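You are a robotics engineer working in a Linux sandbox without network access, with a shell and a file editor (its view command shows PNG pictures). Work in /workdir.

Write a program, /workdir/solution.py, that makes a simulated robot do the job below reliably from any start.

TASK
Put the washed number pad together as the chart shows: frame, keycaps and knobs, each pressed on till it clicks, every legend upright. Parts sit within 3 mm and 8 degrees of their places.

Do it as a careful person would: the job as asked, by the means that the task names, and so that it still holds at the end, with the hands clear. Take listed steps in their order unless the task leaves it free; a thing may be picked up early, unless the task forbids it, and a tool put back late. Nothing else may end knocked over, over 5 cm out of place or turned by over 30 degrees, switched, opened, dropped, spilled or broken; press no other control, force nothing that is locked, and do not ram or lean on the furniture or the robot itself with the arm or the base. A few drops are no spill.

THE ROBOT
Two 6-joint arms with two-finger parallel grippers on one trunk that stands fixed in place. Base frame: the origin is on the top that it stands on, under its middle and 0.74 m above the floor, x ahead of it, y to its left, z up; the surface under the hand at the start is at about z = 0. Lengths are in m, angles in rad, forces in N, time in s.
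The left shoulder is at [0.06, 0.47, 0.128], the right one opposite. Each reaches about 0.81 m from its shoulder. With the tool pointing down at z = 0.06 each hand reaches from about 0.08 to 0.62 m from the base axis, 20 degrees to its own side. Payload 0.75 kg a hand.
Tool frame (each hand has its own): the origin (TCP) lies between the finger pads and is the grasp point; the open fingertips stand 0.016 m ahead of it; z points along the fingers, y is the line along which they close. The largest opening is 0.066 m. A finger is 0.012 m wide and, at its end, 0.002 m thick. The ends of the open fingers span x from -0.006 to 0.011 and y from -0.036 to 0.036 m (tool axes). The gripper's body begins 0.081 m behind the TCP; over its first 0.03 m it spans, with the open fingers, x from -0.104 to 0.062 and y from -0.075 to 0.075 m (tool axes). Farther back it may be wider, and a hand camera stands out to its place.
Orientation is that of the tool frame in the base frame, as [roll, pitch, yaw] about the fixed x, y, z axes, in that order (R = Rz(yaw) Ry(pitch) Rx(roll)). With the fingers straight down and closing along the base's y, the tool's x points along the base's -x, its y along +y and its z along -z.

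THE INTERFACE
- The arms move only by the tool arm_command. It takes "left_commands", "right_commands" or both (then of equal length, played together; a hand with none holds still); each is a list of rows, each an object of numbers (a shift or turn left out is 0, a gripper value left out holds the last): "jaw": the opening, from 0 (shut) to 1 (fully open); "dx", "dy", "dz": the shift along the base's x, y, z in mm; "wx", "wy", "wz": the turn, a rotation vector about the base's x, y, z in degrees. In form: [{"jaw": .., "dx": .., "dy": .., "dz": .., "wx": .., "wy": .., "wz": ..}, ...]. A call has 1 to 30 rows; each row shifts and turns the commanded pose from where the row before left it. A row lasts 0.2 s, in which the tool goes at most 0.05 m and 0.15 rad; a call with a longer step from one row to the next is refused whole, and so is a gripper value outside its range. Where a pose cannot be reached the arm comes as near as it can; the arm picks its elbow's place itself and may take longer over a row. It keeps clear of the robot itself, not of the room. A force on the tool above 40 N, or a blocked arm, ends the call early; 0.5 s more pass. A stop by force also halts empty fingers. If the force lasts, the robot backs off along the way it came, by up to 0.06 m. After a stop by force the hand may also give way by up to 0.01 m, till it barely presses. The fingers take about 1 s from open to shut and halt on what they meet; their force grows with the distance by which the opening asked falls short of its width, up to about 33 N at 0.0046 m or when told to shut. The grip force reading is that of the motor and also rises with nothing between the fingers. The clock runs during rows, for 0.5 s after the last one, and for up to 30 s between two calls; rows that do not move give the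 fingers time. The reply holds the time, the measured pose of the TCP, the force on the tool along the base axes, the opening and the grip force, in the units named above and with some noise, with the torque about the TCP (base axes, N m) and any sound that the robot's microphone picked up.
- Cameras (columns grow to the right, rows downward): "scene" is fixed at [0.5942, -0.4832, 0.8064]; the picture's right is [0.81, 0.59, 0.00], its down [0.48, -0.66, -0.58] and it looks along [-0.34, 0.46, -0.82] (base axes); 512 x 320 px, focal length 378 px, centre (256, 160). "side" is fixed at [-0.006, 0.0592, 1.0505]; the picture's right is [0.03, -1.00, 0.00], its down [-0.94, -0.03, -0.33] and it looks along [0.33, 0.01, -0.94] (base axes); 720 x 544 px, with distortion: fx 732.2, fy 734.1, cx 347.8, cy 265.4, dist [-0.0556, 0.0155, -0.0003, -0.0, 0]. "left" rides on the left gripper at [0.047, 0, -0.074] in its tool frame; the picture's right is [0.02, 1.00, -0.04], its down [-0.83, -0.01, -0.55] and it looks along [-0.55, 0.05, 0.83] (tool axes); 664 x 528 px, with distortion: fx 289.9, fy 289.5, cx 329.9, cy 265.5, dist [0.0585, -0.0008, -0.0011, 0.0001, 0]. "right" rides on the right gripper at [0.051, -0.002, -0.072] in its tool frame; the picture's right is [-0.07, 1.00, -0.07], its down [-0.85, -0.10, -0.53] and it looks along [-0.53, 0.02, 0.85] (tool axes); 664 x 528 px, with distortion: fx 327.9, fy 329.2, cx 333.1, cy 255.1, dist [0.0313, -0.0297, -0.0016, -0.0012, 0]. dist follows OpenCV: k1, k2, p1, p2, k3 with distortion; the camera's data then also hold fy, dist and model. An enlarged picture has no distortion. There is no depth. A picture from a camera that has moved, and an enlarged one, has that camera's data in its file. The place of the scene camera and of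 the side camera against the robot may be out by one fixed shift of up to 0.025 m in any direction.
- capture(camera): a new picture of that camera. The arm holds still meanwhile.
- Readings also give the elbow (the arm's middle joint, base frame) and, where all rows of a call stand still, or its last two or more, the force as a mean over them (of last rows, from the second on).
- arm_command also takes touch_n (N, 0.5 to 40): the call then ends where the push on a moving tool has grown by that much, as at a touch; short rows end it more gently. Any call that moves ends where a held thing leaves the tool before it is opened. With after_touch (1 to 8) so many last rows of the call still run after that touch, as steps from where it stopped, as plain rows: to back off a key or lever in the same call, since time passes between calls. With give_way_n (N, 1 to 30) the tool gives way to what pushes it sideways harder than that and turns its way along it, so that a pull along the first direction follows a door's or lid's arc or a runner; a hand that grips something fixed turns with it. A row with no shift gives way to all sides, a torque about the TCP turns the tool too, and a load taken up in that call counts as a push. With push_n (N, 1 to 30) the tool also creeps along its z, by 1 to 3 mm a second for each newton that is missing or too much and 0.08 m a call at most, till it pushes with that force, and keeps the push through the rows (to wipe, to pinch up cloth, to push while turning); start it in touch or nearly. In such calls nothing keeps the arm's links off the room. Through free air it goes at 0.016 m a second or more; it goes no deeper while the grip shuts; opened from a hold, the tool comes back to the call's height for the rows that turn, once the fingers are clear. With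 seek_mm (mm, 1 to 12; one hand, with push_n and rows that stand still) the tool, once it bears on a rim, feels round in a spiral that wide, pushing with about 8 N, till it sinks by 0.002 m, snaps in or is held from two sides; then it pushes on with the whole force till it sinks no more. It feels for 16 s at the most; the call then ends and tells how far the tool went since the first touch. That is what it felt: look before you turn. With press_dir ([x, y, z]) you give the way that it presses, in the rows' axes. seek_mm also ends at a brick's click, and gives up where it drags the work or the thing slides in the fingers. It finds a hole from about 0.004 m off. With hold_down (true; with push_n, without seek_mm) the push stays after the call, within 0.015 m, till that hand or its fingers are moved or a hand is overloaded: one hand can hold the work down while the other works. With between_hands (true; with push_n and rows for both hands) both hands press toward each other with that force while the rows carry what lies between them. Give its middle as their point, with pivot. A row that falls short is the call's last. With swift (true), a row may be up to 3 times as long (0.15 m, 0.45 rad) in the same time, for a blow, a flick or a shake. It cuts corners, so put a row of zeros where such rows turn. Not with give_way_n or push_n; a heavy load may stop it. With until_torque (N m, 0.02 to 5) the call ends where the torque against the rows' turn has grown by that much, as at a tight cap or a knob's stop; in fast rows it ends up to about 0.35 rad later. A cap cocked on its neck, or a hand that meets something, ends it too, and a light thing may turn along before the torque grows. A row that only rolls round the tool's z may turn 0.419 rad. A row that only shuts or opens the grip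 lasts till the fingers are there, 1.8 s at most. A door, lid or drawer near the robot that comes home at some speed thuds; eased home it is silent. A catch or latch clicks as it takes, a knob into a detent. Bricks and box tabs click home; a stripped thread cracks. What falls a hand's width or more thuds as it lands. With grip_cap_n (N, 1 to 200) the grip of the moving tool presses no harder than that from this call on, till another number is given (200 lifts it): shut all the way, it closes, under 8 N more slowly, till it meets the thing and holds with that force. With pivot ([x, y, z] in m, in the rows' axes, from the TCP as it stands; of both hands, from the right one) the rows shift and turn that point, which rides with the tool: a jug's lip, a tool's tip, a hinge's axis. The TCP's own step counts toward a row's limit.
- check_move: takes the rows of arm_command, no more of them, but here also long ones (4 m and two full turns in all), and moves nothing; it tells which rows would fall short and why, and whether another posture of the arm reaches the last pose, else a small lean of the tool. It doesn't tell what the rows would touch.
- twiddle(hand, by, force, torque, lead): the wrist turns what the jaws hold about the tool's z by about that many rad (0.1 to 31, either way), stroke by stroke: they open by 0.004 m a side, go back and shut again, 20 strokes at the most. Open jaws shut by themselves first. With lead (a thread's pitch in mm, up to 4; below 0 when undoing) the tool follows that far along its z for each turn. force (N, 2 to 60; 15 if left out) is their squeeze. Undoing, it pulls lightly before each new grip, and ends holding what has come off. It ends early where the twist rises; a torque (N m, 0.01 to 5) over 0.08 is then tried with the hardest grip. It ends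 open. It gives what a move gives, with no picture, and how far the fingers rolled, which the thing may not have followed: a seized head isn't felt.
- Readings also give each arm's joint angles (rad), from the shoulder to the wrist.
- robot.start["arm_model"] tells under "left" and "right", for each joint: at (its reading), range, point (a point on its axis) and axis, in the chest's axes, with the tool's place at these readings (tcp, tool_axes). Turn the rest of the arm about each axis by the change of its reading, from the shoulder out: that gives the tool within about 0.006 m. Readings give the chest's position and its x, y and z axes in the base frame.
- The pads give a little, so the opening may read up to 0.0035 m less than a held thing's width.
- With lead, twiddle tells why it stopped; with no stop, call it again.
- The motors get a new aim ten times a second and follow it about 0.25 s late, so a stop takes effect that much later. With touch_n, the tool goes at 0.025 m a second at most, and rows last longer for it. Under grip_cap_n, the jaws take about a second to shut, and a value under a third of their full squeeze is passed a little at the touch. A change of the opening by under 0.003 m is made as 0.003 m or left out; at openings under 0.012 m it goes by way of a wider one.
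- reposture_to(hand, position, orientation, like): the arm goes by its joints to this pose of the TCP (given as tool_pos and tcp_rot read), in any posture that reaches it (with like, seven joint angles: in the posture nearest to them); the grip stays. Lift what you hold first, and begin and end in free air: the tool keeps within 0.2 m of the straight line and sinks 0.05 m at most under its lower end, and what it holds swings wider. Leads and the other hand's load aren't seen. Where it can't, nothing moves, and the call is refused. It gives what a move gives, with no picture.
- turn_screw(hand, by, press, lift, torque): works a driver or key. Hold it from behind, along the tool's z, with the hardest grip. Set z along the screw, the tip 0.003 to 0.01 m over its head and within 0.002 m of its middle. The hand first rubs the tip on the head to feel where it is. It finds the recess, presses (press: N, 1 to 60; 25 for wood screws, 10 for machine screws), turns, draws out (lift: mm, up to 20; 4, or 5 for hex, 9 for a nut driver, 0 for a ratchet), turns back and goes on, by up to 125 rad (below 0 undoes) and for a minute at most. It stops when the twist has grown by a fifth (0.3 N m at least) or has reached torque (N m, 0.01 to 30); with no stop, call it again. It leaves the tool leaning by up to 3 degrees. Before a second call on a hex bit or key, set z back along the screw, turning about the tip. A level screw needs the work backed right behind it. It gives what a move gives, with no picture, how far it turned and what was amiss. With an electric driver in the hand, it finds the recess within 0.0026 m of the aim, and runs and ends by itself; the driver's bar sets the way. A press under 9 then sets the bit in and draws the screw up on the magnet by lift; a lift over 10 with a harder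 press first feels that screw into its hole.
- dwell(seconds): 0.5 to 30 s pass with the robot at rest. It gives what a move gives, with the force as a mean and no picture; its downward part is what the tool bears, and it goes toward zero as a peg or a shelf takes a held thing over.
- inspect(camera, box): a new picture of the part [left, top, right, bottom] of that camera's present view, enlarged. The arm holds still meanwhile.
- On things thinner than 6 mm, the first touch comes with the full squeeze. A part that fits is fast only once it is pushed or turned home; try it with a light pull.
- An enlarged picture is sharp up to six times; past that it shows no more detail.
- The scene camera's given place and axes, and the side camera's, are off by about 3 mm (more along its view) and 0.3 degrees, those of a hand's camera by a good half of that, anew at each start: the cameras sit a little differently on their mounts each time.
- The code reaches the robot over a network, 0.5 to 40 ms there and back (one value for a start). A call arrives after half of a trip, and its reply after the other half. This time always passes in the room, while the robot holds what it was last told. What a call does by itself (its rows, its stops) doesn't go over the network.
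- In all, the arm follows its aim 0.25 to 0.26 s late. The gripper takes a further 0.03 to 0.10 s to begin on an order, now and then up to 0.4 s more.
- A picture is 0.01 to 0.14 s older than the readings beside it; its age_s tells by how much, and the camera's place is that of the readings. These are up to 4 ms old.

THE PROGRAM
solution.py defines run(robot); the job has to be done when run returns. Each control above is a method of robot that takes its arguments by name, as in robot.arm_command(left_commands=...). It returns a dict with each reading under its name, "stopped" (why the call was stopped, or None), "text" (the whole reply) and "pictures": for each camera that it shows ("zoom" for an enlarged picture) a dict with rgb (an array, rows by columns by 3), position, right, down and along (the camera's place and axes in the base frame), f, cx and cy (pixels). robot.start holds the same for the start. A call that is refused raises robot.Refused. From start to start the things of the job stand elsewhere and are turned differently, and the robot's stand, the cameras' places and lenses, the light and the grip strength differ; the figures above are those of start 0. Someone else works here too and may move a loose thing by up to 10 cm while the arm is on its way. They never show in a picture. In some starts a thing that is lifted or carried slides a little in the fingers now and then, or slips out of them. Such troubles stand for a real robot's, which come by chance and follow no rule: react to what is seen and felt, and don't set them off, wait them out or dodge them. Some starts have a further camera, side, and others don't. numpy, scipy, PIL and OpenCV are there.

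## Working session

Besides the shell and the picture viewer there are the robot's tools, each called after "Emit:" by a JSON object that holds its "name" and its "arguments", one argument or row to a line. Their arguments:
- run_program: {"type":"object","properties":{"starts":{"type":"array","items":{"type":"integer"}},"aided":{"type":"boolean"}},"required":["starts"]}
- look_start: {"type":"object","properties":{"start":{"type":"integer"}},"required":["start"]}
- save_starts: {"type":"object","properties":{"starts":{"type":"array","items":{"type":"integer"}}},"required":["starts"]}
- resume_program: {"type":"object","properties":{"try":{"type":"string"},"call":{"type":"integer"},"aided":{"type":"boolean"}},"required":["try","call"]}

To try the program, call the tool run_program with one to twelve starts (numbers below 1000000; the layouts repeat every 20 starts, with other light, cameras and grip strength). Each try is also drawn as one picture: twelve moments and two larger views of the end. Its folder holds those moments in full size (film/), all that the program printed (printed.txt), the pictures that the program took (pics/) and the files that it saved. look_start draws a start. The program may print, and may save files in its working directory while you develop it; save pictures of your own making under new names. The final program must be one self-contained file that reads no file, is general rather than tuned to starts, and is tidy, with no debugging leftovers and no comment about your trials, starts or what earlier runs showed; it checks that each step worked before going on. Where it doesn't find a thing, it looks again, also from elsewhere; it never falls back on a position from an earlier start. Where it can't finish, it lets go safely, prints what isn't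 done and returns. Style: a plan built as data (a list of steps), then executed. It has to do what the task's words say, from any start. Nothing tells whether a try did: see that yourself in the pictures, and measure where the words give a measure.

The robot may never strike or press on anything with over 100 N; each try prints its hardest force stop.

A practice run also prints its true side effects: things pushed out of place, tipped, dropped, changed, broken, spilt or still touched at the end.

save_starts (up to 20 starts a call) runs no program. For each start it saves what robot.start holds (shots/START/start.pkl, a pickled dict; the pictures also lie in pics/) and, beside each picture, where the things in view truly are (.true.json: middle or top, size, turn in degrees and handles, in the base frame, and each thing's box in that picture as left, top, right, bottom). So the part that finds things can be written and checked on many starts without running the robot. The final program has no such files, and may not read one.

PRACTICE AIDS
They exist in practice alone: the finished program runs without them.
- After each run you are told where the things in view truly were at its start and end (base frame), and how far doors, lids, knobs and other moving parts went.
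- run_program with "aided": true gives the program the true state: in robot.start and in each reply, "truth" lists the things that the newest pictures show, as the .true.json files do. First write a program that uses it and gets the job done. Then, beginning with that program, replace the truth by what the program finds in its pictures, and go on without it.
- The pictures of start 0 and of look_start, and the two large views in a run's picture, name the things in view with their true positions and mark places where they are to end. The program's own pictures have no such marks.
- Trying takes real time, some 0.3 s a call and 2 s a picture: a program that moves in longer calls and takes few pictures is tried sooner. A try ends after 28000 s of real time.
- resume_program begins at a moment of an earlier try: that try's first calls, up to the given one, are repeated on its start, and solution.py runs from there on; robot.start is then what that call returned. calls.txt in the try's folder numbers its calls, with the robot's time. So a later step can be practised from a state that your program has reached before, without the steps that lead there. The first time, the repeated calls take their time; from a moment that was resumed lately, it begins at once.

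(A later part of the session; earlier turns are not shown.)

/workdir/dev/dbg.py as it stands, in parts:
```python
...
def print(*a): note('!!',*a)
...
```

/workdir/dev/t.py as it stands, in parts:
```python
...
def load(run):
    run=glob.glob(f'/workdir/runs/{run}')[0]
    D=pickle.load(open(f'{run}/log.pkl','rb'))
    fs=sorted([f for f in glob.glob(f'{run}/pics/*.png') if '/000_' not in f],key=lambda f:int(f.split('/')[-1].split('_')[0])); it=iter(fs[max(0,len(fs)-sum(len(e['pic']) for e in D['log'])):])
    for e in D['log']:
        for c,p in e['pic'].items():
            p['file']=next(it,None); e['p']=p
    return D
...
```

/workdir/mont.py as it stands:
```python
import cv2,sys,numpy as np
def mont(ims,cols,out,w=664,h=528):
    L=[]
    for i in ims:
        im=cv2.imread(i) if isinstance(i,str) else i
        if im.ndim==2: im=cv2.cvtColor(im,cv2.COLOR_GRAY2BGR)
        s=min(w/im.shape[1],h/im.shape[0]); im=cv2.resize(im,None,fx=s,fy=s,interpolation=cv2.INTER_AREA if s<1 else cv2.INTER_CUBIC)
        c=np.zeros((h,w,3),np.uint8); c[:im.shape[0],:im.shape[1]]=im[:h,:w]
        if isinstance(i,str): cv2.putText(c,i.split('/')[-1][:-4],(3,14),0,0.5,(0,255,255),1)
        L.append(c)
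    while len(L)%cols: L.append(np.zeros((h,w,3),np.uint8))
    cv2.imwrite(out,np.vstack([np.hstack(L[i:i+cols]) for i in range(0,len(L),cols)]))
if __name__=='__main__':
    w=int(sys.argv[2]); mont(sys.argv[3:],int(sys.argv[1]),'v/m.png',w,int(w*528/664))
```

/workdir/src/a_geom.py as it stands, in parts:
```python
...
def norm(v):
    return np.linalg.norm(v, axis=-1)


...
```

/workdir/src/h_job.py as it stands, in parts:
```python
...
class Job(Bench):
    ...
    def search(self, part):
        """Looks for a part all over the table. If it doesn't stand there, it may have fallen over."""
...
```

```bash
cd /workdir; sed -n 60,135p runs/032_start56/notes.txt | cut -c1-170; cd dev; python3 - <<'E'
from t import *
D=load('032_start56')
for e in D['log']:
    if 280<=e['n']<=334 and e['name']=='arm_command':
        r=e['read']
        print(e['n'],len(e['args'].get('right_commands',[])),r.get('right_tool_pos'),r.get('right_tcp_rot'),r.get('right_wrist_force'))
E
```

```text
[248]     bear 4 [0.0 0.1 0.7] F [4.5 -0.0 13.0]
[249]     bear 9 [0.0 0.2 0.7] F [-10.2 -0.3 15.0]
[250]     bear 14 [0.0 0.2 0.7] F [1.8 -0.5 20.6]
[251]     bear 19 [-0.1 0.2 0.2] F [8.3 -0.6 27.1]
[252]    arm_command None ['heard: snap']
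[252]     bear 24 [-0.3 0.3 -1.9] F [-5.8 -0.7 26.4]
[253]     pressed [-0.4 -0.1 -1.6] F [0.4 1.3 3.6] drift [0.1 -0.0 0.1 0.2 -0.4 -0.2]
[254]     settle [0.0 0.0 2.8] -> [0.3 -0.1 -0.9] [-0.3 -0.0 -0.1] 1
[255]    see True [-0.0 -0.0 0.1 -0.1 0.2 0.1] share 0.98
[255]    held [-0.1 0.1 3.9] roll -0.65
[256]     gap 18.10 17.70
[261]    pad True [-0.0 -0.2 0.2 0.0 0.2 -0.0] share 0.96
[262]    see True [-0.3 -0.3 -1.6 -0.4 -0.3 -0.1] share 0.86
[262]   on_seat True [-0.3 -0.3 5.0 -0.4 -0.3 -0.1]
[262] ===== / t 42.31
[265]    check_move None ["right hand would fall short: row 14, 15 (row 14: the arm would meet the robot's body; short by 0.029 m and 0.0 rad; no clear posture reaches th
[266]    check_move None ["right hand would fall short: row 14, 15 (row 14: the arm would meet the robot's body; short by 0.029 m and 0.0 rad; no clear posture reaches th
[267]    check_move None ["right hand would fall short: row 14, 15 (row 14: the arm would meet the robot's body; short by 0.029 m and 0.0 rad; no clear posture reaches th
[268]    check_move None ["right hand would fall short: row 15, 16 (row 15: the arm would meet the robot's body; short by 0.031 m and 0.0 rad; no clear posture reaches th
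[269]    check_move None ["right hand would fall short: row 15 (row 15: the arm would meet the robot's body; short by 0.004 m and 0.0 rad; no clear posture reaches the la
[270]    check_move None ["right hand would fall short: row 15 (row 15: the arm would meet the robot's body; short by 0.004 m and 0.0 rad; no clear posture reaches the la
[271]    check_move None ["right hand would fall short: row 15 (row 15: the arm would meet the robot's body; short by 0.004 m and 0.0 rad; no clear posture reaches the la
[272]    check_move None ["right hand would fall short: row 16 (row 16: the arm would meet the robot's body; short by 0.003 m and 0.0 rad; no clear posture reaches the la
[274] choose right at [77.1 -340.2 -13.3] pt [0.0 0.0 5.9] lean 26 cost 1.04 inf [140.0 20.0]
[278]    see True [3.7 -2.3 0.6 0.2 0.3 -1.1] share 1.00
[292]     settle [0.2 1.6 -0.3] -> [-0.5 -1.5 -0.2] [-0.3 0.0 0.6] 10
[294]     gap 0.00 15.00
[295]    see True [0.5 -0.7 -1.2 2.3 -1.7 -0.4] share 1.00
[295]    held [0.2 -0.7 7.1] roll 6.64
[297]     gap 20.85 20.90
[307]     settle [3.1 0.2 -1.4] -> [2.0 0.3 -1.0] [0.6 -1.2 0.9] 10
[309]     gap 0.00 15.00
[310]    see True [-0.0 -0.1 2.6 0.2 -0.1 0.4] share 1.00
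[310]    held [0.1 -0.4 4.5] roll 5.97
[312]     gap 20.85 20.60
[320]     settle [2.9 -0.2 1.0] -> [0.2 -0.4 0.4] [0.8 -0.4 0.5] 8
[322]     gap 0.00 14.60
[323]    see True [-0.7 -0.8 -3.0 0.1 0.1 0.4] share 1.00
[323]    held [0.2 1.4 8.7] roll 5.18
[325]     gap 20.85 20.60
[331]    arm_command stopped in row 4 (right hand): the force on the tool passed its limit at 40 N (the readings are from after the stop); the commanded pose is now the m
[331] !! the right arm stopped: stopped in row 4 (right hand): the force on the tool passed its limit at 40 N (the readings are from after the stop); the commanded pose i
[339]    check_move None ["right hand would fall short: row 7 (row 7: the arm would meet the robot's body; short by 0.031 m and 0.0 rad; no clear posture reaches the last
[340]    check_move None ["right hand would fall short: row 5, 7, 8 (row 5: the arm would meet the robot's body; short by 0.006 m and 0.017 rad; no clear posture reaches 
[341]    check_move None ["right hand would fall short: row 6, 8, 9 (row 6: the arm would meet the robot's body; short by 0.003 m and 0.0 rad; no clear posture reaches th
[342]    check_move None ["right hand would fall short: row 6, 8, 9 (row 6: the arm would meet the robot's body; short by 0.004 m and 0.0 rad; no clear posture reaches th
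[343]    check_move None ["right hand would fall short: row 6 (row 6: the arm would meet the robot's body; short by 0.011 m and 0.0 rad; no clear posture reaches the last
[344]    check_move None ["right hand would fall short: row 6 (row 6: the arm would meet the robot's body; short by 0.011 m and 0.0 rad; no clear posture reaches the last
[345]    check_move None ["right hand would fall short: row 7 (row 7: the arm would meet the robot's body; short by 0.009 m and 0.0 rad; no clear posture reaches the last
[346]    check_move None ["right hand would fall short: row 7 (row 7: the arm would meet the robot's body; short by 0.009 m and 0.0 rad; no clear posture reaches the last
[347] choose right at [79.8 -344.8 -14.4] pt [0.0 0.0 6.5] lean 35 cost 1.40 inf [120.0 -100.0]
[351]    see True [-0.3 -0.1 0.6 0.2 0.2 0.1] share 1.00
[365]     settle [-0.5 0.8 -0.8] -> [-0.7 -1.5 -0.5] [-0.6 0.3 0.2] 10
[367]     gap 0.00 15.00
[368]    see True [0.5 -1.8 -0.3 -0.0 -0.1 0.4] share 1.00
[368]    held [0.3 -0.3 7.2] roll 4.95
[370]     gap 20.85 20.60
[380]     settle [2.5 -0.1 -1.0] -> [1.2 0.0 -1.0] [0.2 -0.9 1.2] 10
[382]     gap 0.00 15.00
[383]    see True [0.4 0.3 2.4 0.5 -0.2 0.2] share 1.00
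[383]    held [0.2 -0.7 4.8] roll 5.83
[385]     gap 20.85 20.60
[395]     settle [2.7 0.1 1.1] -> [-0.4 -1.4 0.3] [0.6 -0.2 0.8] 10
[397]     gap 0.00 14.60
[398]    see True [0.9 0.3 0.5 0.5 0.2 -1.3] share 1.00
[398]    held [0.2 2.6 6.1] roll 5.03
[414]     bear 2 [0.2 -0.6 1.3] F [0.9 -3.1 9.4]
[416]     pressed [0.3 -0.2 1.5] F [5.8 -0.5 -0.8] drift [-0.0 -0.1 0.4 -0.5 0.1 0.6]
[418]     gap 18.00 17.50
[427]    see True [0.7 -1.6 0.0 0.3 -0.2 -0.2] share 1.00
[428] choose right at [120.2 -98.3 -13.3] pt [0.0 0.0 4.2] lean 0 cost 0.10 0.56 None
[433]    see True [-0.3 -2.5 0.5 -0.4 -0.2 -0.3] share 1.00
[443]     settle [0.0 -1.8 0.1] -> [0.1 -0.3 0.4] [0.3 0.1 0.2] 6
[445]     gap 0.00 15.10
[446]    see True [-0.0 0.0 1.7 1.7 -1.4 -0.8] share 1.00
[446]    held [0.3 -0.1 1.8] roll 1.73
280 5 [0.0779, -0.3326, 0.0224] [3.011, -0.443, -1.747] [-0.9, 1.8, 7.1]
282 5 [0.0788, -0.3355, 0.0094] [3.007, -0.445, -1.752] [-1.0, 2.3, 7.0]
284 4 [0.0798, -0.333, 0.0098] [3.005, -0.459, -1.759] [-4.1, -8.6, 3.0]
286 4 [0.08, -0.3323, 0.0093] [3.007, -0.453, -1.761] [5.2, 12.2, 13.7]
288 4 [0.0798, -0.3324, 0.0093] [3.009, -0.449, -1.763] [7.9, 13.3, 14.3]
290 4 [0.0798, -0.3324, 0.0093] [3.009, -0.449, -1.763] [7.6, 13.6, 10.8]
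292 4 [0.0796, -0.3325, 0.0094] [3.011, -0.441, -1.763] [8.9, 15.7, 7.7]
294 3 [0.0791, -0.3356, 0.0087] [3.012, -0.449, -1.761] [6.8, 7.3, 6.3]
297 3 [0.0763, -0.3349, 0.009] [3.006, -0.448, -1.761] [0.3, 5.1, 7.6]
299 4 [0.0768, -0.335, 0.0088] [3.002, -0.447, -1.759] [-1.1, 13.3, 23.7]
301 4 [0.0774, -0.3349, 0.0086] [2.997, -0.449, -1.764] [-10.8, -7.6, 30.0]
303 4 [0.0776, -0.3349, 0.0086] [2.995, -0.449, -1.766] [-11.0, -0.9, 29.2]
305 4 [0.0778, -0.3348, 0.0086] [2.991, -0.456, -1.764] [-13.4, -9.1, 28.1]
307 4 [0.0778, -0.3347, 0.0085] [2.99, -0.459, -1.765] [-13.6, -10.4, 29.9]
309 3 [0.0797, -0.335, 0.0086] [2.993, -0.461, -1.768] [-10.8, -7.8, 26.6]
312 3 [0.077, -0.3343, 0.0091] [2.986, -0.459, -1.772] [-2.1, 5.9, 5.5]
314 4 [0.0775, -0.3345, 0.009] [2.986, -0.459, -1.77] [-11.6, -7.1, 11.8]
316 4 [0.0834, -0.334, 0.0091] [3.005, -0.457, -1.761] [-4.9, -7.8, 1.7]
318 4 [0.0801, -0.3359, 0.0088] [3.007, -0.462, -1.759] [6.1, 12.2, -2.1]
320 4 [0.0792, -0.3342, 0.0097] [3.005, -0.462, -1.759] [-1.1, -7.4, -3.1]
322 3 [0.0791, -0.3339, 0.0098] [3.005, -0.462, -1.759] [-0.1, -7.0, 0.3]
325 3 [0.0791, -0.3339, 0.0098] [3.005, -0.462, -1.759] [-0.7, -5.5, -2.3]
327 4 [0.0788, -0.3339, 0.0088] [3.009, -0.452, -1.759] [5.7, 12.3, 14.1]
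329 4 [0.0788, -0.334, 0.0087] [3.009, -0.445, -1.761] [4.0, 12.2, 31.3]
331 4 [0.0789, -0.3342, 0.0089] [3.009, -0.438, -1.763] [2.2, 4.6, 7.6]
333 5 [0.0785, -0.3356, 0.0198] [3.005, -0.44, -1.76] [-1.3, 1.6, -11.1]
```

```bash
cd /workdir/dev; cat > w3.py <<'E'
from t import *
import re
tot=0
for f in sorted(glob.glob('../runs/03[012]*/notes.txt')):
    run=f.split('/')[-2]
    if run.endswith(('54','41')): continue
    D=pickle.load(open(f.replace('notes.txt','log.pkl'),'rb')); E={e['n']:e for e in D['log']}
    for l in open(f):
        m=re.search(r'^\[(\d+)\] +settle .* (\d+)$',l)
        if m:
            n,k=int(m[1]),int(m[2]); F=[]
            for i in range(n-k+1,n+1):
                e=E[i]
                if e['name']=='arm_command':
                    a=list(e['args'])[0].split('_')[0]; F.append(round(float(np.linalg.norm(e['read'][a+'_wrist_force']))))
            tot+=1
            if F and max(F)>23: print(run,E[n]['tag'],F,l.strip())
print(tot)
E
python3 w3.py
```

```text
030_start38 6 [29] [702]     settle [0.0 0.0 3.2] -> [-0.2 -0.2 -0.8] [-0.2 -0.1 -0.1] 1
030_start38 - [30] [979]     settle [-0.6 0.4 -6.0] -> [-0.2 0.5 0.1] [-0.1 0.1 -0.0] 1
030_start38 - [24] [986]     settle [0.0 0.0 3.2] -> [-0.3 0.3 -0.5] [-0.1 -0.0 0.0] 1
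030_start39 Num [30] [185]     settle [1.2 1.8 4.0] -> [-0.6 -1.6 -3.0] [0.8 -0.5 -0.4] 1
030_start39 7 [26] [360]     settle [0.0 0.0 3.2] -> [0.2 0.2 -0.5] [0.3 -0.0 0.0] 1
030_start39 8 [24, 24] [387]     settle [0.1 0.4 -7.2] -> [-0.2 0.4 -0.5] [0.6 -0.2 -0.5] 2
030_start39 8 [26, 14] [404]     settle [2.6 1.3 2.6] -> [0.5 -1.2 -1.0] [0.6 -0.7 -0.2] 2
030_start39 8 [30] [413]     settle [0.0 0.0 2.4] -> [0.6 0.9 -0.2] [0.6 -0.2 0.1] 1
030_start39 2 [30, 22, 6, 20] [744]     settle [0.4 -0.6 -4.5] -> [0.2 -0.3 -0.2] [0.2 -0.3 -0.2] 4
030_start39 2 [25, 24, 28] [754]     settle [0.0 0.0 3.2] -> [-3.0 -1.5 -7.9] [-1.2 0.6 0.2] 3
030_start39 2 [30] [795]     settle [0.0 0.0 2.5] -> [0.0 0.1 -0.3] [0.2 -0.1 0.0] 1
030_start39 + [9, 27, 33, 28] [1015]     settle [1.1 -0.2 -8.0] -> [-0.1 -0.3 -0.4] [0.6 -0.1 -0.4] 4
030_start39 + [12, 25, 7] [1035]     settle [0.5 -1.5 -8.4] -> [-0.0 0.5 -0.0] [0.3 -0.0 0.1] 3
030_start43 frame [32, 11, 5] [123]     settle [-0.1 -2.0 -6.0] -> [0.1 0.3 0.8] [-0.6 0.4 0.6] 3
030_start43 frame [8, 24, 20, 22, 23] [131]     settle [-1.6 -1.0 -3.7] -> [0.0 -0.1 0.2] [-1.1 0.8 -0.0] 5
030_start44 frame [28, 7] [147]     settle [-1.5 -2.4 2.3] -> [0.3 0.3 0.1] [-0.6 0.3 -0.1] 2
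030_start44 frame [27, 28, 9, 9] [154]     settle [-1.2 1.0 -5.2] -> [0.0 -0.6 -0.0] [0.2 -0.6 -0.2] 4
030_start44 left knob [24] [1413]     settle [0.2 -0.0 -4.7] -> [-0.3 -1.0 1.1] [-0.4 -0.1 -0.2] 2
030_start45 2 [16, 16, 24, 11] [730]     settle [0.1 -0.9 -1.2] -> [0.0 0.4 0.4] [-0.1 0.2 -0.1] 4
030_start52 8 [23, 14, 12, 28] [360]     settle [-0.3 -0.7 -2.1] -> [-0.4 0.6 -0.2] [0.3 -0.2 0.2] 4
030_start52 3 [24, 8, 10] [670]     settle [-1.1 0.8 1.0] -> [-0.2 -0.0 -0.1] [0.4 0.3 0.1] 3
030_start57 frame [26] [155]     settle [1.3 -1.4 -1.8] -> [-0.5 -0.2 -0.7] [-0.6 -0.4 0.1] 1
030_start57 Num [26, 32, 11] [189]     settle [0.4 0.6 -8.3] -> [-0.1 -0.3 0.0] [0.1 -0.3 0.1] 3
030_start57 Num [27, 14] [196]     settle [0.0 0.0 2.6] -> [-0.0 0.3 -1.0] [-0.0 0.0 -0.0] 2
030_start57 1 [17, 4, 27] [577]     settle [0.0 0.0 2.9] -> [0.1 -1.1 -1.2] [-0.3 -0.1 -0.4] 3
030_start57 2 [26, 8, 14] [607]     settle [-0.3 -0.3 -6.3] -> [-0.3 -0.4 -0.2] [-0.1 0.7 -0.2] 3
030_start57 3 [25, 28, 16] [645]     settle [0.7 -1.5 -7.0] -> [-0.0 0.3 0.3] [-1.0 -0.6 -0.2] 3
030_start57 3 [28, 25, 2] [661]     settle [-0.1 -0.1 -6.4] -> [-0.0 -0.2 0.1] [-0.6 -0.1 -0.0] 3
030_start57 3 [29, 15] [680]     settle [0.8 -0.4 -7.1] -> [-0.0 0.5 -0.2] [-0.3 -0.0 -0.3] 2
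030_start57 0 [26, 14, 32] [722]     settle [0.2 0.1 -6.9] -> [-0.4 0.0 1.3] [-0.6 0.4 -0.7] 3
030_start57 0 [14, 26] [731]     settle [0.0 0.0 2.8] -> [-0.3 -0.1 -1.0] [-0.1 -0.2 -0.0] 2
030_start57 Del [27, 30, 6, 8] [762]     settle [-0.4 0.2 -6.5] -> [-0.0 -0.1 -0.6] [0.1 0.1 0.2] 4
030_start57 Del [30, 9] [796]     settle [-1.1 -0.4 -3.0] -> [0.4 0.2 0.2] [-0.2 0.3 -0.4] 2
030_start57 Del [25] [799]     settle [0.7 0.4 -5.7] -> [0.4 -0.2 0.1] [-0.4 0.3 -0.5] 1
030_start57 Del [28, 15, 21] [809]     settle [0.0 0.0 2.1] -> [-0.2 -0.0 2.1] [0.3 -0.2 -0.0] 3
030_start57 Del [28, 11] [824]     settle [0.6 -0.3 -6.0] -> [0.5 0.1 1.0] [-0.3 0.0 -0.2] 2
030_start57 Del [29] [832]     settle [0.0 0.0 3.1] -> [0.1 0.6 -0.6] [0.1 -0.0 -0.1] 1
030_start57 + [24, 27] [907]     settle [-0.1 -0.1 -5.4] -> [0.1 -0.1 0.4] [-0.4 0.2 -0.2] 2
030_start57 Enter [25, 10, 13, 23] [942]     settle [0.9 0.3 -3.0] -> [-0.2 0.1 -0.1] [0.9 -1.3 -0.8] 4
030_start57 Enter [24, 2, 10, 15] [964]     settle [1.1 0.9 -4.5] -> [-0.1 0.1 0.7] [0.4 -0.5 -0.3] 4
030_start57 Enter [24, 2] [983]     settle [0.9 -0.3 -5.5] -> [-0.6 -0.1 -0.6] [0.2 -0.5 -0.5] 2
031_start40 frame [25, 25] [227]     settle [0.5 -0.2 -2.2] -> [-0.2 0.8 -0.9] [-1.0 -0.2 -0.5] 2
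031_start40 Num [9, 29, 19] [285]     settle [1.0 0.6 -6.8] -> [0.1 0.4 1.5] [0.1 -0.5 0.0] 3
031_start40 / [26] [337]     settle [0.8 1.2 -4.7] -> [0.2 -0.1 1.0] [0.2 0.3 -0.0] 1
031_start40 / [29] [340]     settle [-0.2 0.0 -5.6] -> [-0.4 -0.1 0.2] [0.4 -0.2 -0.2] 1
031_start40 x [25] [401]     settle [-1.0 1.5 -0.8] -> [-0.1 0.0 -0.0] [0.2 0.2 0.5] 1
031_start40 8 [25] [489]     settle [0.0 0.0 3.2] -> [0.1 -0.0 -0.3] [-0.1 -0.1 0.0] 1
031_start40 4 [21, 25, 5] [780]     settle [0.0 0.0 3.2] -> [-0.1 0.7 -2.0] [-0.0 -0.4 -0.4] 3
031_start40 5 [13, 29] [825]     settle [0.0 0.0 3.2] -> [0.4 0.4 -0.6] [0.2 -0.1 -0.1] 2
031_start40 6 [26] [868]     settle [0.0 0.9 -7.3] -> [0.1 -0.0 0.5] [0.6 -0.7 -0.2] 1
031_start40 1 [25] [901]     settle [0.0 -0.6 -7.0] -> [0.3 0.4 0.3] [0.4 -0.5 0.5] 1
031_start40 1 [28, 10] [920]     settle [0.7 0.2 -5.9] -> [0.0 0.5 -0.2] [-0.1 -0.2 -0.3] 2
031_start40 2 [6, 27, 27, 11] [943]     settle [0.2 -0.3 -1.3] -> [-0.4 0.0 -0.5] [0.2 -0.1 0.1] 4
031_start40 3 [31, 33] [976]     settle [-2.0 -1.9 -5.9] -> [0.3 0.7 0.5] [-0.5 0.7 0.6] 2
031_start40 3 [28] [985]     settle [0.1 -0.1 -1.0] -> [-0.1 -0.5 0.1] [-1.2 0.8 -1.3] 1
031_start40 Del [24] [1125]     settle [0.5 0.3 -6.7] -> [0.4 0.0 0.9] [0.0 -0.1 0.3] 1
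031_start40 - [29] [1181]     settle [-0.5 0.7 -6.6] -> [0.2 0.2 -0.0] [0.1 0.3 0.1] 1
031_start40 Enter [29] [1278]     settle [-0.8 -1.1 -5.4] -> [0.2 0.2 2.2] [-0.2 -0.1 -0.2] 1
031_start40 right knob [31] [1441]     settle [-0.6 1.7 -2.4] -> [-0.1 0.3 2.7] [0.2 0.0 -0.3] 1
031_start40 right knob [30, 24] [1459]     settle [-0.5 0.2 -3.2] -> [0.5 -0.0 1.9] [0.1 0.2 -0.5] 2
031_start42 frame [7, 25] [135]     settle [1.9 -0.8 -0.2] -> [1.2 -1.4 2.5] [-0.6 -0.3 0.3] 2
031_start42 frame [28, 11, 9, 5] [147]     settle [-0.3 0.6 -2.4] -> [-0.9 -0.5 0.2] [0.4 -0.1 -0.6] 4
031_start42 Num [29] [190]     settle [-0.5 -0.6 -4.9] -> [1.1 0.5 2.1] [-0.3 0.1 -0.2] 1
031_start42 8 [25, 12, 7, 24, 21] [335]     settle [0.2 -1.3 1.2] -> [-0.4 -1.3 1.1] [-1.2 -0.5 0.2] 5
031_start42 left knob [9, 8, 29, 13, 9] [1095]     settle [0.6 -0.8 0.4] -> [-0.1 -0.9 1.4] [-0.6 -0.0 -0.1] 10
031_start46 x [32, 11, 15, 27, 34] [351]     settle [0.6 0.8 0.4] -> [0.7 1.1 1.0] [-0.2 0.4 0.2] 5
031_start46 x [17, 11, 26, 9, 5] [359]     settle [-0.3 0.7 1.1] -> [0.1 0.5 0.4] [-0.2 0.2 1.4] 5
031_start46 x [29, 26] [377]     settle [-0.4 1.6 -7.6] -> [-0.6 0.1 -0.3] [0.5 -0.3 -0.1] 2
031_start46 8 [14, 21, 25, 8, 22] [447]     settle [-1.9 -0.2 0.2] -> [1.7 -0.1 1.0] [-0.5 0.0 0.1] 5
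031_start46 8 [26, 19, 10, 11] [454]     settle [0.1 -1.1 1.3] -> [0.7 -0.0 0.6] [-0.4 -0.2 0.0] 4
031_start46 8 [16, 26, 20] [473]     settle [0.9 -1.0 -5.4] -> [-0.1 0.6 0.4] [-0.3 -0.1 0.3] 3
031_start46 6 [26] [635]     settle [0.0 0.0 3.0] -> [0.1 -0.1 -0.5] [0.2 -0.0 -0.1] 1
031_start46 3 [28, 12] [805]     settle [0.0 0.0 3.2] -> [0.5 0.5 0.4] [0.3 -0.1 -0.1] 2
031_start46 Del [27] [868]     settle [0.1 1.9 0.6] -> [0.2 -0.8 -0.9] [0.1 0.0 -0.1] 1
031_start46 - [18, 33, 32, 14] [967]     settle [-0.1 -1.7 -8.8] -> [-0.2 -0.5 -1.4] [0.0 0.2 0.1] 4
031_start46 - [35] [973]     settle [0.0 0.0 2.7] -> [0.6 0.5 -1.0] [0.3 -0.2 0.0] 1
031_start46 + [21, 26, 23] [1005]     settle [-0.0 -0.7 -7.3] -> [-0.6 -0.1 0.0] [0.3 -0.4 0.3] 3
031_start46 left knob [9, 24] [1112]     settle [0.1 1.1 -1.1] -> [0.1 0.1 -0.4] [-0.2 -0.1 0.5] 2
031_start46 right knob [14, 31, 5, 7] [1175]     settle [-0.5 -0.1 -2.8] -> [0.3 0.3 -0.6] [0.3 -0.0 -0.0] 4
031_start47 frame [6, 5, 18, 32] [152]     settle [0.3 -1.0 -2.7] -> [-0.0 -0.4 1.0] [-1.2 -3.1 0.1] 4
031_start47 8 [24, 11, 16, 17] [371]     settle [-0.3 -0.2 1.2] -> [0.6 -0.0 0.7] [0.3 -0.4 -0.1] 4
031_start47 8 [26, 8, 12, 13] [378]     settle [0.2 0.4 1.0] -> [0.3 -0.0 -0.0] [0.3 -0.4 0.1] 4
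031_start47 0 [28, 19, 22] [770]     settle [0.0 0.0 3.0] -> [0.0 -0.7 1.1] [0.0 0.3 -0.4] 3
031_start48 frame [5, 25] [141]     settle [0.4 1.2 -2.4] -> [0.3 0.2 -0.6] [-0.2 -0.1 0.2] 2
031_start48 frame [25] [145]     settle [0.8 -0.1 -4.0] -> [0.1 0.6 -0.3] [-0.7 -0.8 -0.4] 1
031_start48 Num [29, 9] [176]     settle [-2.1 -2.5 -7.1] -> [-0.2 0.8 -0.0] [-0.5 0.6 0.4] 2
031_start48 / [11, 28, 31, 29] [233]     settle [0.5 1.4 -7.8] -> [0.0 -0.5 0.9] [-0.7 -0.4 -0.0] 4
031_start48 / [13, 8, 28] [242]     settle [0.0 0.0 3.1] -> [0.1 -0.4 -2.3] [-0.1 -0.3 -0.1] 3
031_start48 3 [25, 21, 27, 7] [649]     settle [-0.2 0.7 -4.1] -> [-0.2 -0.5 1.3] [1.0 -0.4 0.1] 4
031_start48 3 [29, 8, 7] [669]     settle [-1.1 -1.1 -8.8] -> [0.4 0.5 -1.2] [0.2 0.0 0.3] 3
031_start48 - [28] [806]     settle [0.8 -0.3 -5.5] -> [0.1 -0.4 0.6] [-0.7 -0.5 0.4] 1
031_start48 - [30] [813]     settle [0.0 0.0 3.1] -> [0.4 -0.4 -0.3] [-0.1 -0.2 0.1] 1
031_start48 right knob [29, 16] [1128]     settle [-0.1 -1.9 1.2] -> [0.2 -0.6 1.9] [-0.9 -0.2 0.2] 2
031_start48 right knob [15, 29, 16, 28, 7] [1135]     settle [0.2 -1.5 -0.1] -> [-0.5 0.7 -1.6] [-0.8 -0.2 0.1] 5
031_start49 Num [32, 6, 28, 7] [190]     settle [-0.8 0.1 -9.0] -> [0.7 -0.3 0.1] [0.4 0.1 -0.1] 4
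031_start49 Num [34, 14, 26] [199]     settle [0.0 0.0 3.1] -> [0.1 2.2 -1.4] [-0.9 -0.4 0.1] 3
031_start49 / [24] [237]     settle [1.3 -0.5 -3.4] -> [0.4 1.0 -0.7] [0.3 0.5 -0.4] 1
031_start49 / [21, 15, 8, 20, 12, 13, 25] [246]     settle [0.6 0.6 -7.1] -> [-0.1 -0.2 -0.1] [0.9 0.4 -0.7] 7
031_start49 7 [4, 28, 23, 27, 11, 5] [390]     settle [-0.2 0.1 -5.5] -> [0.1 0.8 -0.2] [-0.7 -0.3 0.0] 6
031_start49 8 [25, 13, 16, 25] [421]     settle [-0.6 -0.3 0.9] -> [-0.1 0.0 0.7] [0.6 -0.7 0.2] 4
031_start49 8 [28] [431]     settle [1.8 1.0 2.2] -> [1.1 1.5 2.5] [0.4 -0.5 0.3] 1
031_start49 9 [19, 25] [475]     settle [-0.5 -1.9 -6.4] -> [0.0 -0.0 -0.2] [-0.3 -0.3 0.2] 2
031_start49 9 [24] [487]     settle [0.8 0.3 -3.5] -> [-0.5 1.5 1.5] [-0.3 -0.4 0.4] 1
031_start49 4 [25] [524]     settle [2.4 -0.7 -1.2] -> [-0.1 -0.7 0.4] [0.5 -0.4 -0.4] 1
031_start49 5 [29] [567]     settle [0.5 0.1 -5.0] -> [0.3 0.3 0.6] [0.0 -0.1 -0.1] 1
031_start49 5 [28] [573]     settle [0.0 0.0 3.1] -> [0.1 0.6 -0.0] [0.2 0.1 0.5] 1
031_start49 1 [31, 28] [637]     settle [-0.0 0.0 -9.2] -> [-0.1 -0.3 1.1] [0.6 -0.4 0.3] 2
031_start49 2 [22, 24, 17, 22, 8] [664]     settle [2.4 -0.5 1.4] -> [-1.3 -1.1 -0.4] [-0.2 -0.9 0.2] 5
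031_start49 3 [28] [719]     settle [0.0 0.0 2.3] -> [0.5 -0.4 -1.0] [-0.4 -0.0 0.0] 1
031_start49 0 [24] [746]     settle [1.2 1.4 0.1] -> [-1.4 -0.1 -1.7] [0.2 0.2 -0.1] 1
031_start49 0 [31] [749]     settle [-1.8 -1.0 -8.4] -> [0.1 -0.2 -0.5] [0.4 0.2 -0.2] 1
031_start49 Del [25] [788]     settle [0.0 0.0 2.6] -> [0.6 -0.2 -0.2] [-0.2 -0.2 0.0] 1
031_start50 frame [26] [138]     settle [-0.4 -1.0 -2.5] -> [-0.0 0.6 -0.6] [-0.7 -0.0 0.8] 1
031_start50 frame [27] [142]     settle [0.4 -0.1 -1.6] -> [0.3 -0.2 -0.7] [0.4 0.1 -0.5] 1
031_start50 frame [33] [156]     settle [-1.4 -0.1 -4.7] -> [0.7 0.1 -0.2] [0.3 0.2 -0.0] 1
031_start50 x [32] [282]     settle [-1.8 0.2 -2.8] -> [-0.1 0.7 0.5] [0.1 -0.0 -0.1] 1
031_start50 x [31] [285]     settle [0.2 0.3 -6.2] -> [-0.1 -0.1 0.4] [0.7 -0.4 0.1] 1
031_start50 2 [16, 24] [740]     settle [-2.0 1.3 -1.1] -> [0.1 -0.1 0.6] [-0.6 -0.3 -0.0] 2
031_start50 2 [24, 12, 15] [745]     settle [1.6 0.1 -5.9] -> [-0.3 0.2 -0.2] [-0.7 -0.2 -0.1] 3
031_start50 3 [28, 22] [775]     settle [-1.3 -1.6 -2.2] -> [1.0 -1.1 1.2] [-0.4 0.1 -0.3] 2
031_start51 Num [8, 28] [186]     settle [0.9 -0.2 -6.3] -> [0.2 -0.3 1.1] [0.8 -0.3 0.2] 2
031_start51 Num [9, 28, 22] [195]     settle [0.0 0.0 3.0] -> [-0.0 -0.2 0.1] [0.1 -0.0 -0.1] 3
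031_start51 x [21, 28, 23] [264]     settle [0.4 2.4 -7.6] -> [-0.1 0.3 0.6] [1.3 -0.8 0.2] 3
031_start51 7 [27] [391]     settle [2.0 0.0 2.0] -> [-0.9 1.0 0.4] [0.5 -0.3 0.0] 1
031_start51 7 [10, 27, 5, 11, 14, 13] [399]     settle [-0.9 1.1 -5.4] -> [-0.0 0.6 0.5] [0.8 -0.5 0.1] 6
031_start51 9 [13, 14, 25, 24] [474]     settle [1.0 0.2 -7.7] -> [-0.1 0.4 1.1] [1.4 -0.5 -0.0] 4
031_start51 4 [24, 27] [523]     settle [1.8 0.7 -6.0] -> [0.2 -0.0 0.6] [0.9 -0.2 -0.3] 2
031_start51 - [27, 6, 24] [815]     settle [0.3 -0.9 -5.4] -> [0.4 -0.3 1.4] [-1.4 -0.4 -0.2] 3
031_start51 Enter [26] [893]     settle [0.0 -0.7 3.8] -> [-0.8 0.8 -2.6] [-0.4 -0.3 0.1] 1
031_start51 left knob [24] [992]     settle [0.1 -0.2 -4.2] -> [-0.3 0.8 0.1] [-0.5 -0.2 0.2] 1
032_start53 x [4, 26, 27, 14, 28] [281]     settle [0.3 1.0 0.3] -> [-1.0 0.4 -1.7] [-0.3 -0.4 0.1] 5
032_start53 7 [29, 11] [340]     settle [-0.1 2.0 2.8] -> [-0.0 -2.2 -2.0] [0.7 -0.5 0.0] 2
032_start53 1 [26, 18] [591]     settle [0.9 3.7 4.3] -> [-0.1 -1.5 -1.6] [1.4 -0.3 -0.4] 2
032_start53 1 [21, 15, 27, 22, 17] [598]     settle [0.0 -1.1 -8.3] -> [0.3 0.6 1.6] [1.5 -0.4 -0.4] 5
032_start53 0 [31, 9, 33] [716]     settle [1.1 -1.2 -9.1] -> [-0.1 0.3 0.3] [-0.6 -0.1 0.8] 3
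032_start53 Del [28] [751]     settle [-0.4 0.1 -5.6] -> [-0.4 0.1 -0.4] [0.3 -0.4 -0.4] 1
032_start53 - [24] [783]     settle [0.0 -0.9 -6.0] -> [-0.3 -0.1 0.3] [0.5 -0.0 -0.2] 1
032_start53 left knob [28, 19, 10] [957]     settle [-0.6 1.7 0.1] -> [0.2 -0.2 -1.2] [0.4 -0.3 0.2] 3
032_start55 Num [21, 24, 24, 14] [233]     settle [0.6 1.3 -5.5] -> [0.3 -0.6 -0.0] [0.2 0.0 0.0] 4
032_start55 / [26, 16] [275]     settle [0.0 0.0 2.6] -> [-0.8 -0.5 -0.6] [0.0 0.2 0.1] 2
032_start55 x [26, 23] [292]     settle [0.6 -0.3 -1.3] -> [0.4 0.1 0.6] [-0.4 -0.6 0.2] 2
032_start55 7 [23, 31, 10] [346]     settle [0.3 1.3 -4.8] -> [0.1 0.1 0.5] [0.5 -0.7 0.3] 3
032_start55 2 [24, 14] [640]     settle [0.0 0.0 2.8] -> [0.6 -0.2 -0.7] [0.2 -0.0 -0.1] 2
032_start55 Del [25] [766]     settle [0.6 0.6 -5.2] -> [-0.3 -0.2 -0.5] [-0.1 0.1 0.2] 1
032_start55 - [22, 24] [804]     settle [-0.4 -1.0 -6.8] -> [0.3 -0.3 1.3] [-1.2 -0.6 -0.4] 2
032_start55 + [27] [842]     settle [1.1 1.6 2.7] -> [0.7 1.4 0.9] [0.6 -0.4 0.6] 1
032_start55 + [27, 20] [846]     settle [0.7 1.3 -5.5] -> [0.1 -0.1 -1.3] [0.7 -0.8 0.4] 2
032_start55 Enter [24, 24] [880]     settle [0.2 0.5 -7.9] -> [0.2 -0.1 -0.7] [0.6 0.0 -0.1] 2
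032_start55 left knob [28, 4, 13] [939]     settle [0.7 -0.6 2.3] -> [-0.3 0.5 -0.3] [-0.8 0.0 -0.1] 3
032_start55 right knob [26, 28] [994]     settle [1.6 1.0 1.4] -> [-1.0 0.8 0.4] [0.5 -0.3 -0.5] 2
032_start56 frame [29, 8] [184]     settle [-0.5 1.2 -3.6] -> [0.0 -0.4 -1.0] [0.2 -0.1 -0.2] 2
032_start56 / [27, 33, 31, 32, 34] [307]     settle [3.1 0.2 -1.4] -> [2.0 0.3 -1.0] [0.6 -1.2 0.9] 10
032_start56 / [9, 14, 23, 25, 25] [365]     settle [-0.5 0.8 -0.8] -> [-0.7 -1.5 -0.5] [-0.6 0.3 0.2] 10
032_start56 / [23, 22, 26, 30, 30] [380]     settle [2.5 -0.1 -1.0] -> [1.2 0.0 -1.0] [0.2 -0.9 1.2] 10
032_start61 / [27, 12] [330]     settle [-0.0 -2.0 2.5] -> [-0.0 0.3 -0.7] [-1.0 -0.4 0.1] 2
032_start61 7 [26, 15, 10] [428]     settle [0.0 0.0 3.1] -> [0.0 0.3 0.8] [0.2 -0.1 -0.1] 3
032_start61 8 [7, 24] [465]     settle [0.0 0.0 3.1] -> [0.3 0.2 -0.6] [0.3 -0.3 0.0] 2
032_start61 9 [18, 25, 6, 25, 25] [483]     settle [-0.9 -2.0 -1.3] -> [0.3 0.7 1.7] [0.3 0.0 0.2] 5
032_start61 9 [33, 20, 4] [512]     settle [0.0 0.0 3.1] -> [-2.3 0.9 -0.2] [0.5 -0.1 0.4] 3
032_start61 4 [25] [541]     settle [-0.3 2.5 0.4] -> [-0.3 0.2 -0.5] [-0.3 -0.5 -0.3] 1
032_start61 5 [24] [593]     settle [0.0 0.0 3.1] -> [-0.2 0.1 -0.3] [0.2 -0.1 -0.1] 1
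032_start61 2 [11, 27, 5] [698]     settle [-0.0 0.3 -6.1] -> [-0.3 0.5 -0.5] [-0.6 -0.4 0.3] 3
032_start61 Enter [24, 2] [961]     settle [-1.0 -0.2 -8.6] -> [-0.4 -0.2 1.3] [0.3 -0.6 0.6] 2
032_start61 right knob [10, 24] [1116]     settle [1.3 0.5 -0.7] -> [-0.3 -0.2 1.0] [-0.1 -0.6 -0.3] 2
032_start63 frame [15, 31] [162]     settle [-0.7 -1.0 -8.8] -> [0.3 -0.8 0.4] [-0.8 0.3 -0.0] 2
032_start63 Del [9, 29] [1012]     settle [-0.2 0.4 -0.8] -> [0.2 -0.9 -0.0] [-0.1 0.1 -0.3] 2
032_start65 2 [26, 4, 4, 3, 24] [793]     settle [0.1 2.1 0.7] -> [-0.1 0.1 0.2] [0.7 0.0 0.3] 5
032_start77 x [26, 14] [297]     settle [0.0 0.0 2.9] -> [0.1 -0.3 -0.7] [0.2 -0.1 -0.0] 2
032_start77 8 [25, 16, 8] [398]     settle [0.0 0.0 2.6] -> [-0.3 -0.1 1.2] [0.1 0.1 0.1] 3
032_start77 5 [24] [522]     settle [1.2 0.1 3.8] -> [-0.6 -0.8 -3.2] [0.0 -0.2 -0.0] 1
032_start77 6 [29] [568]     settle [0.0 0.0 2.8] -> [0.4 -0.8 -0.6] [-0.4 -0.2 -0.1] 1
032_start77 1 [31] [592]     settle [-0.1 -2.2 2.1] -> [-1.5 1.3 -2.2] [-0.7 -0.2 -0.2] 1
032_start77 1 [25] [603]     settle [0.0 0.0 2.8] -> [0.1 0.0 -0.9] [-0.1 0.0 -0.1] 1
032_start77 2 [25, 11, 5, 20, 20] [712]     settle [0.2 0.7 -6.5] -> [0.1 -0.1 0.4] [-0.2 0.4 0.4] 5
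032_start77 2 [24] [726]     settle [-0.3 -0.1 -5.6] -> [-0.3 -0.2 -0.5] [-0.1 0.2 0.1] 1
032_start77 3 [29, 33, 7] [775]     settle [0.0 0.0 3.0] -> [-0.5 0.9 -1.5] [-0.3 -0.2 0.2] 3
032_start77 Del [27, 4] [846]     settle [-0.8 1.0 -5.9] -> [-0.3 -0.3 -0.6] [0.7 -0.1 0.2] 2
032_start77 Del [25, 24] [866]     settle [0.1 1.1 -6.1] -> [0.1 0.3 0.4] [0.0 0.1 -0.1] 2
032_start77 + [26, 7, 8, 16] [959]     settle [0.1 -1.3 -8.7] -> [-0.0 0.1 -0.5] [-0.1 0.0 0.3] 4
032_start77 Enter [6, 10, 28] [996]     settle [-1.3 0.0 -6.1] -> [-0.3 0.2 -0.7] [0.1 -0.1 -1.5] 3
032_start77 Enter [16, 15, 31] [1003]     settle [0.0 0.0 3.0] -> [0.3 0.6 -1.9] [0.2 -0.1 -0.0] 3
2217
```

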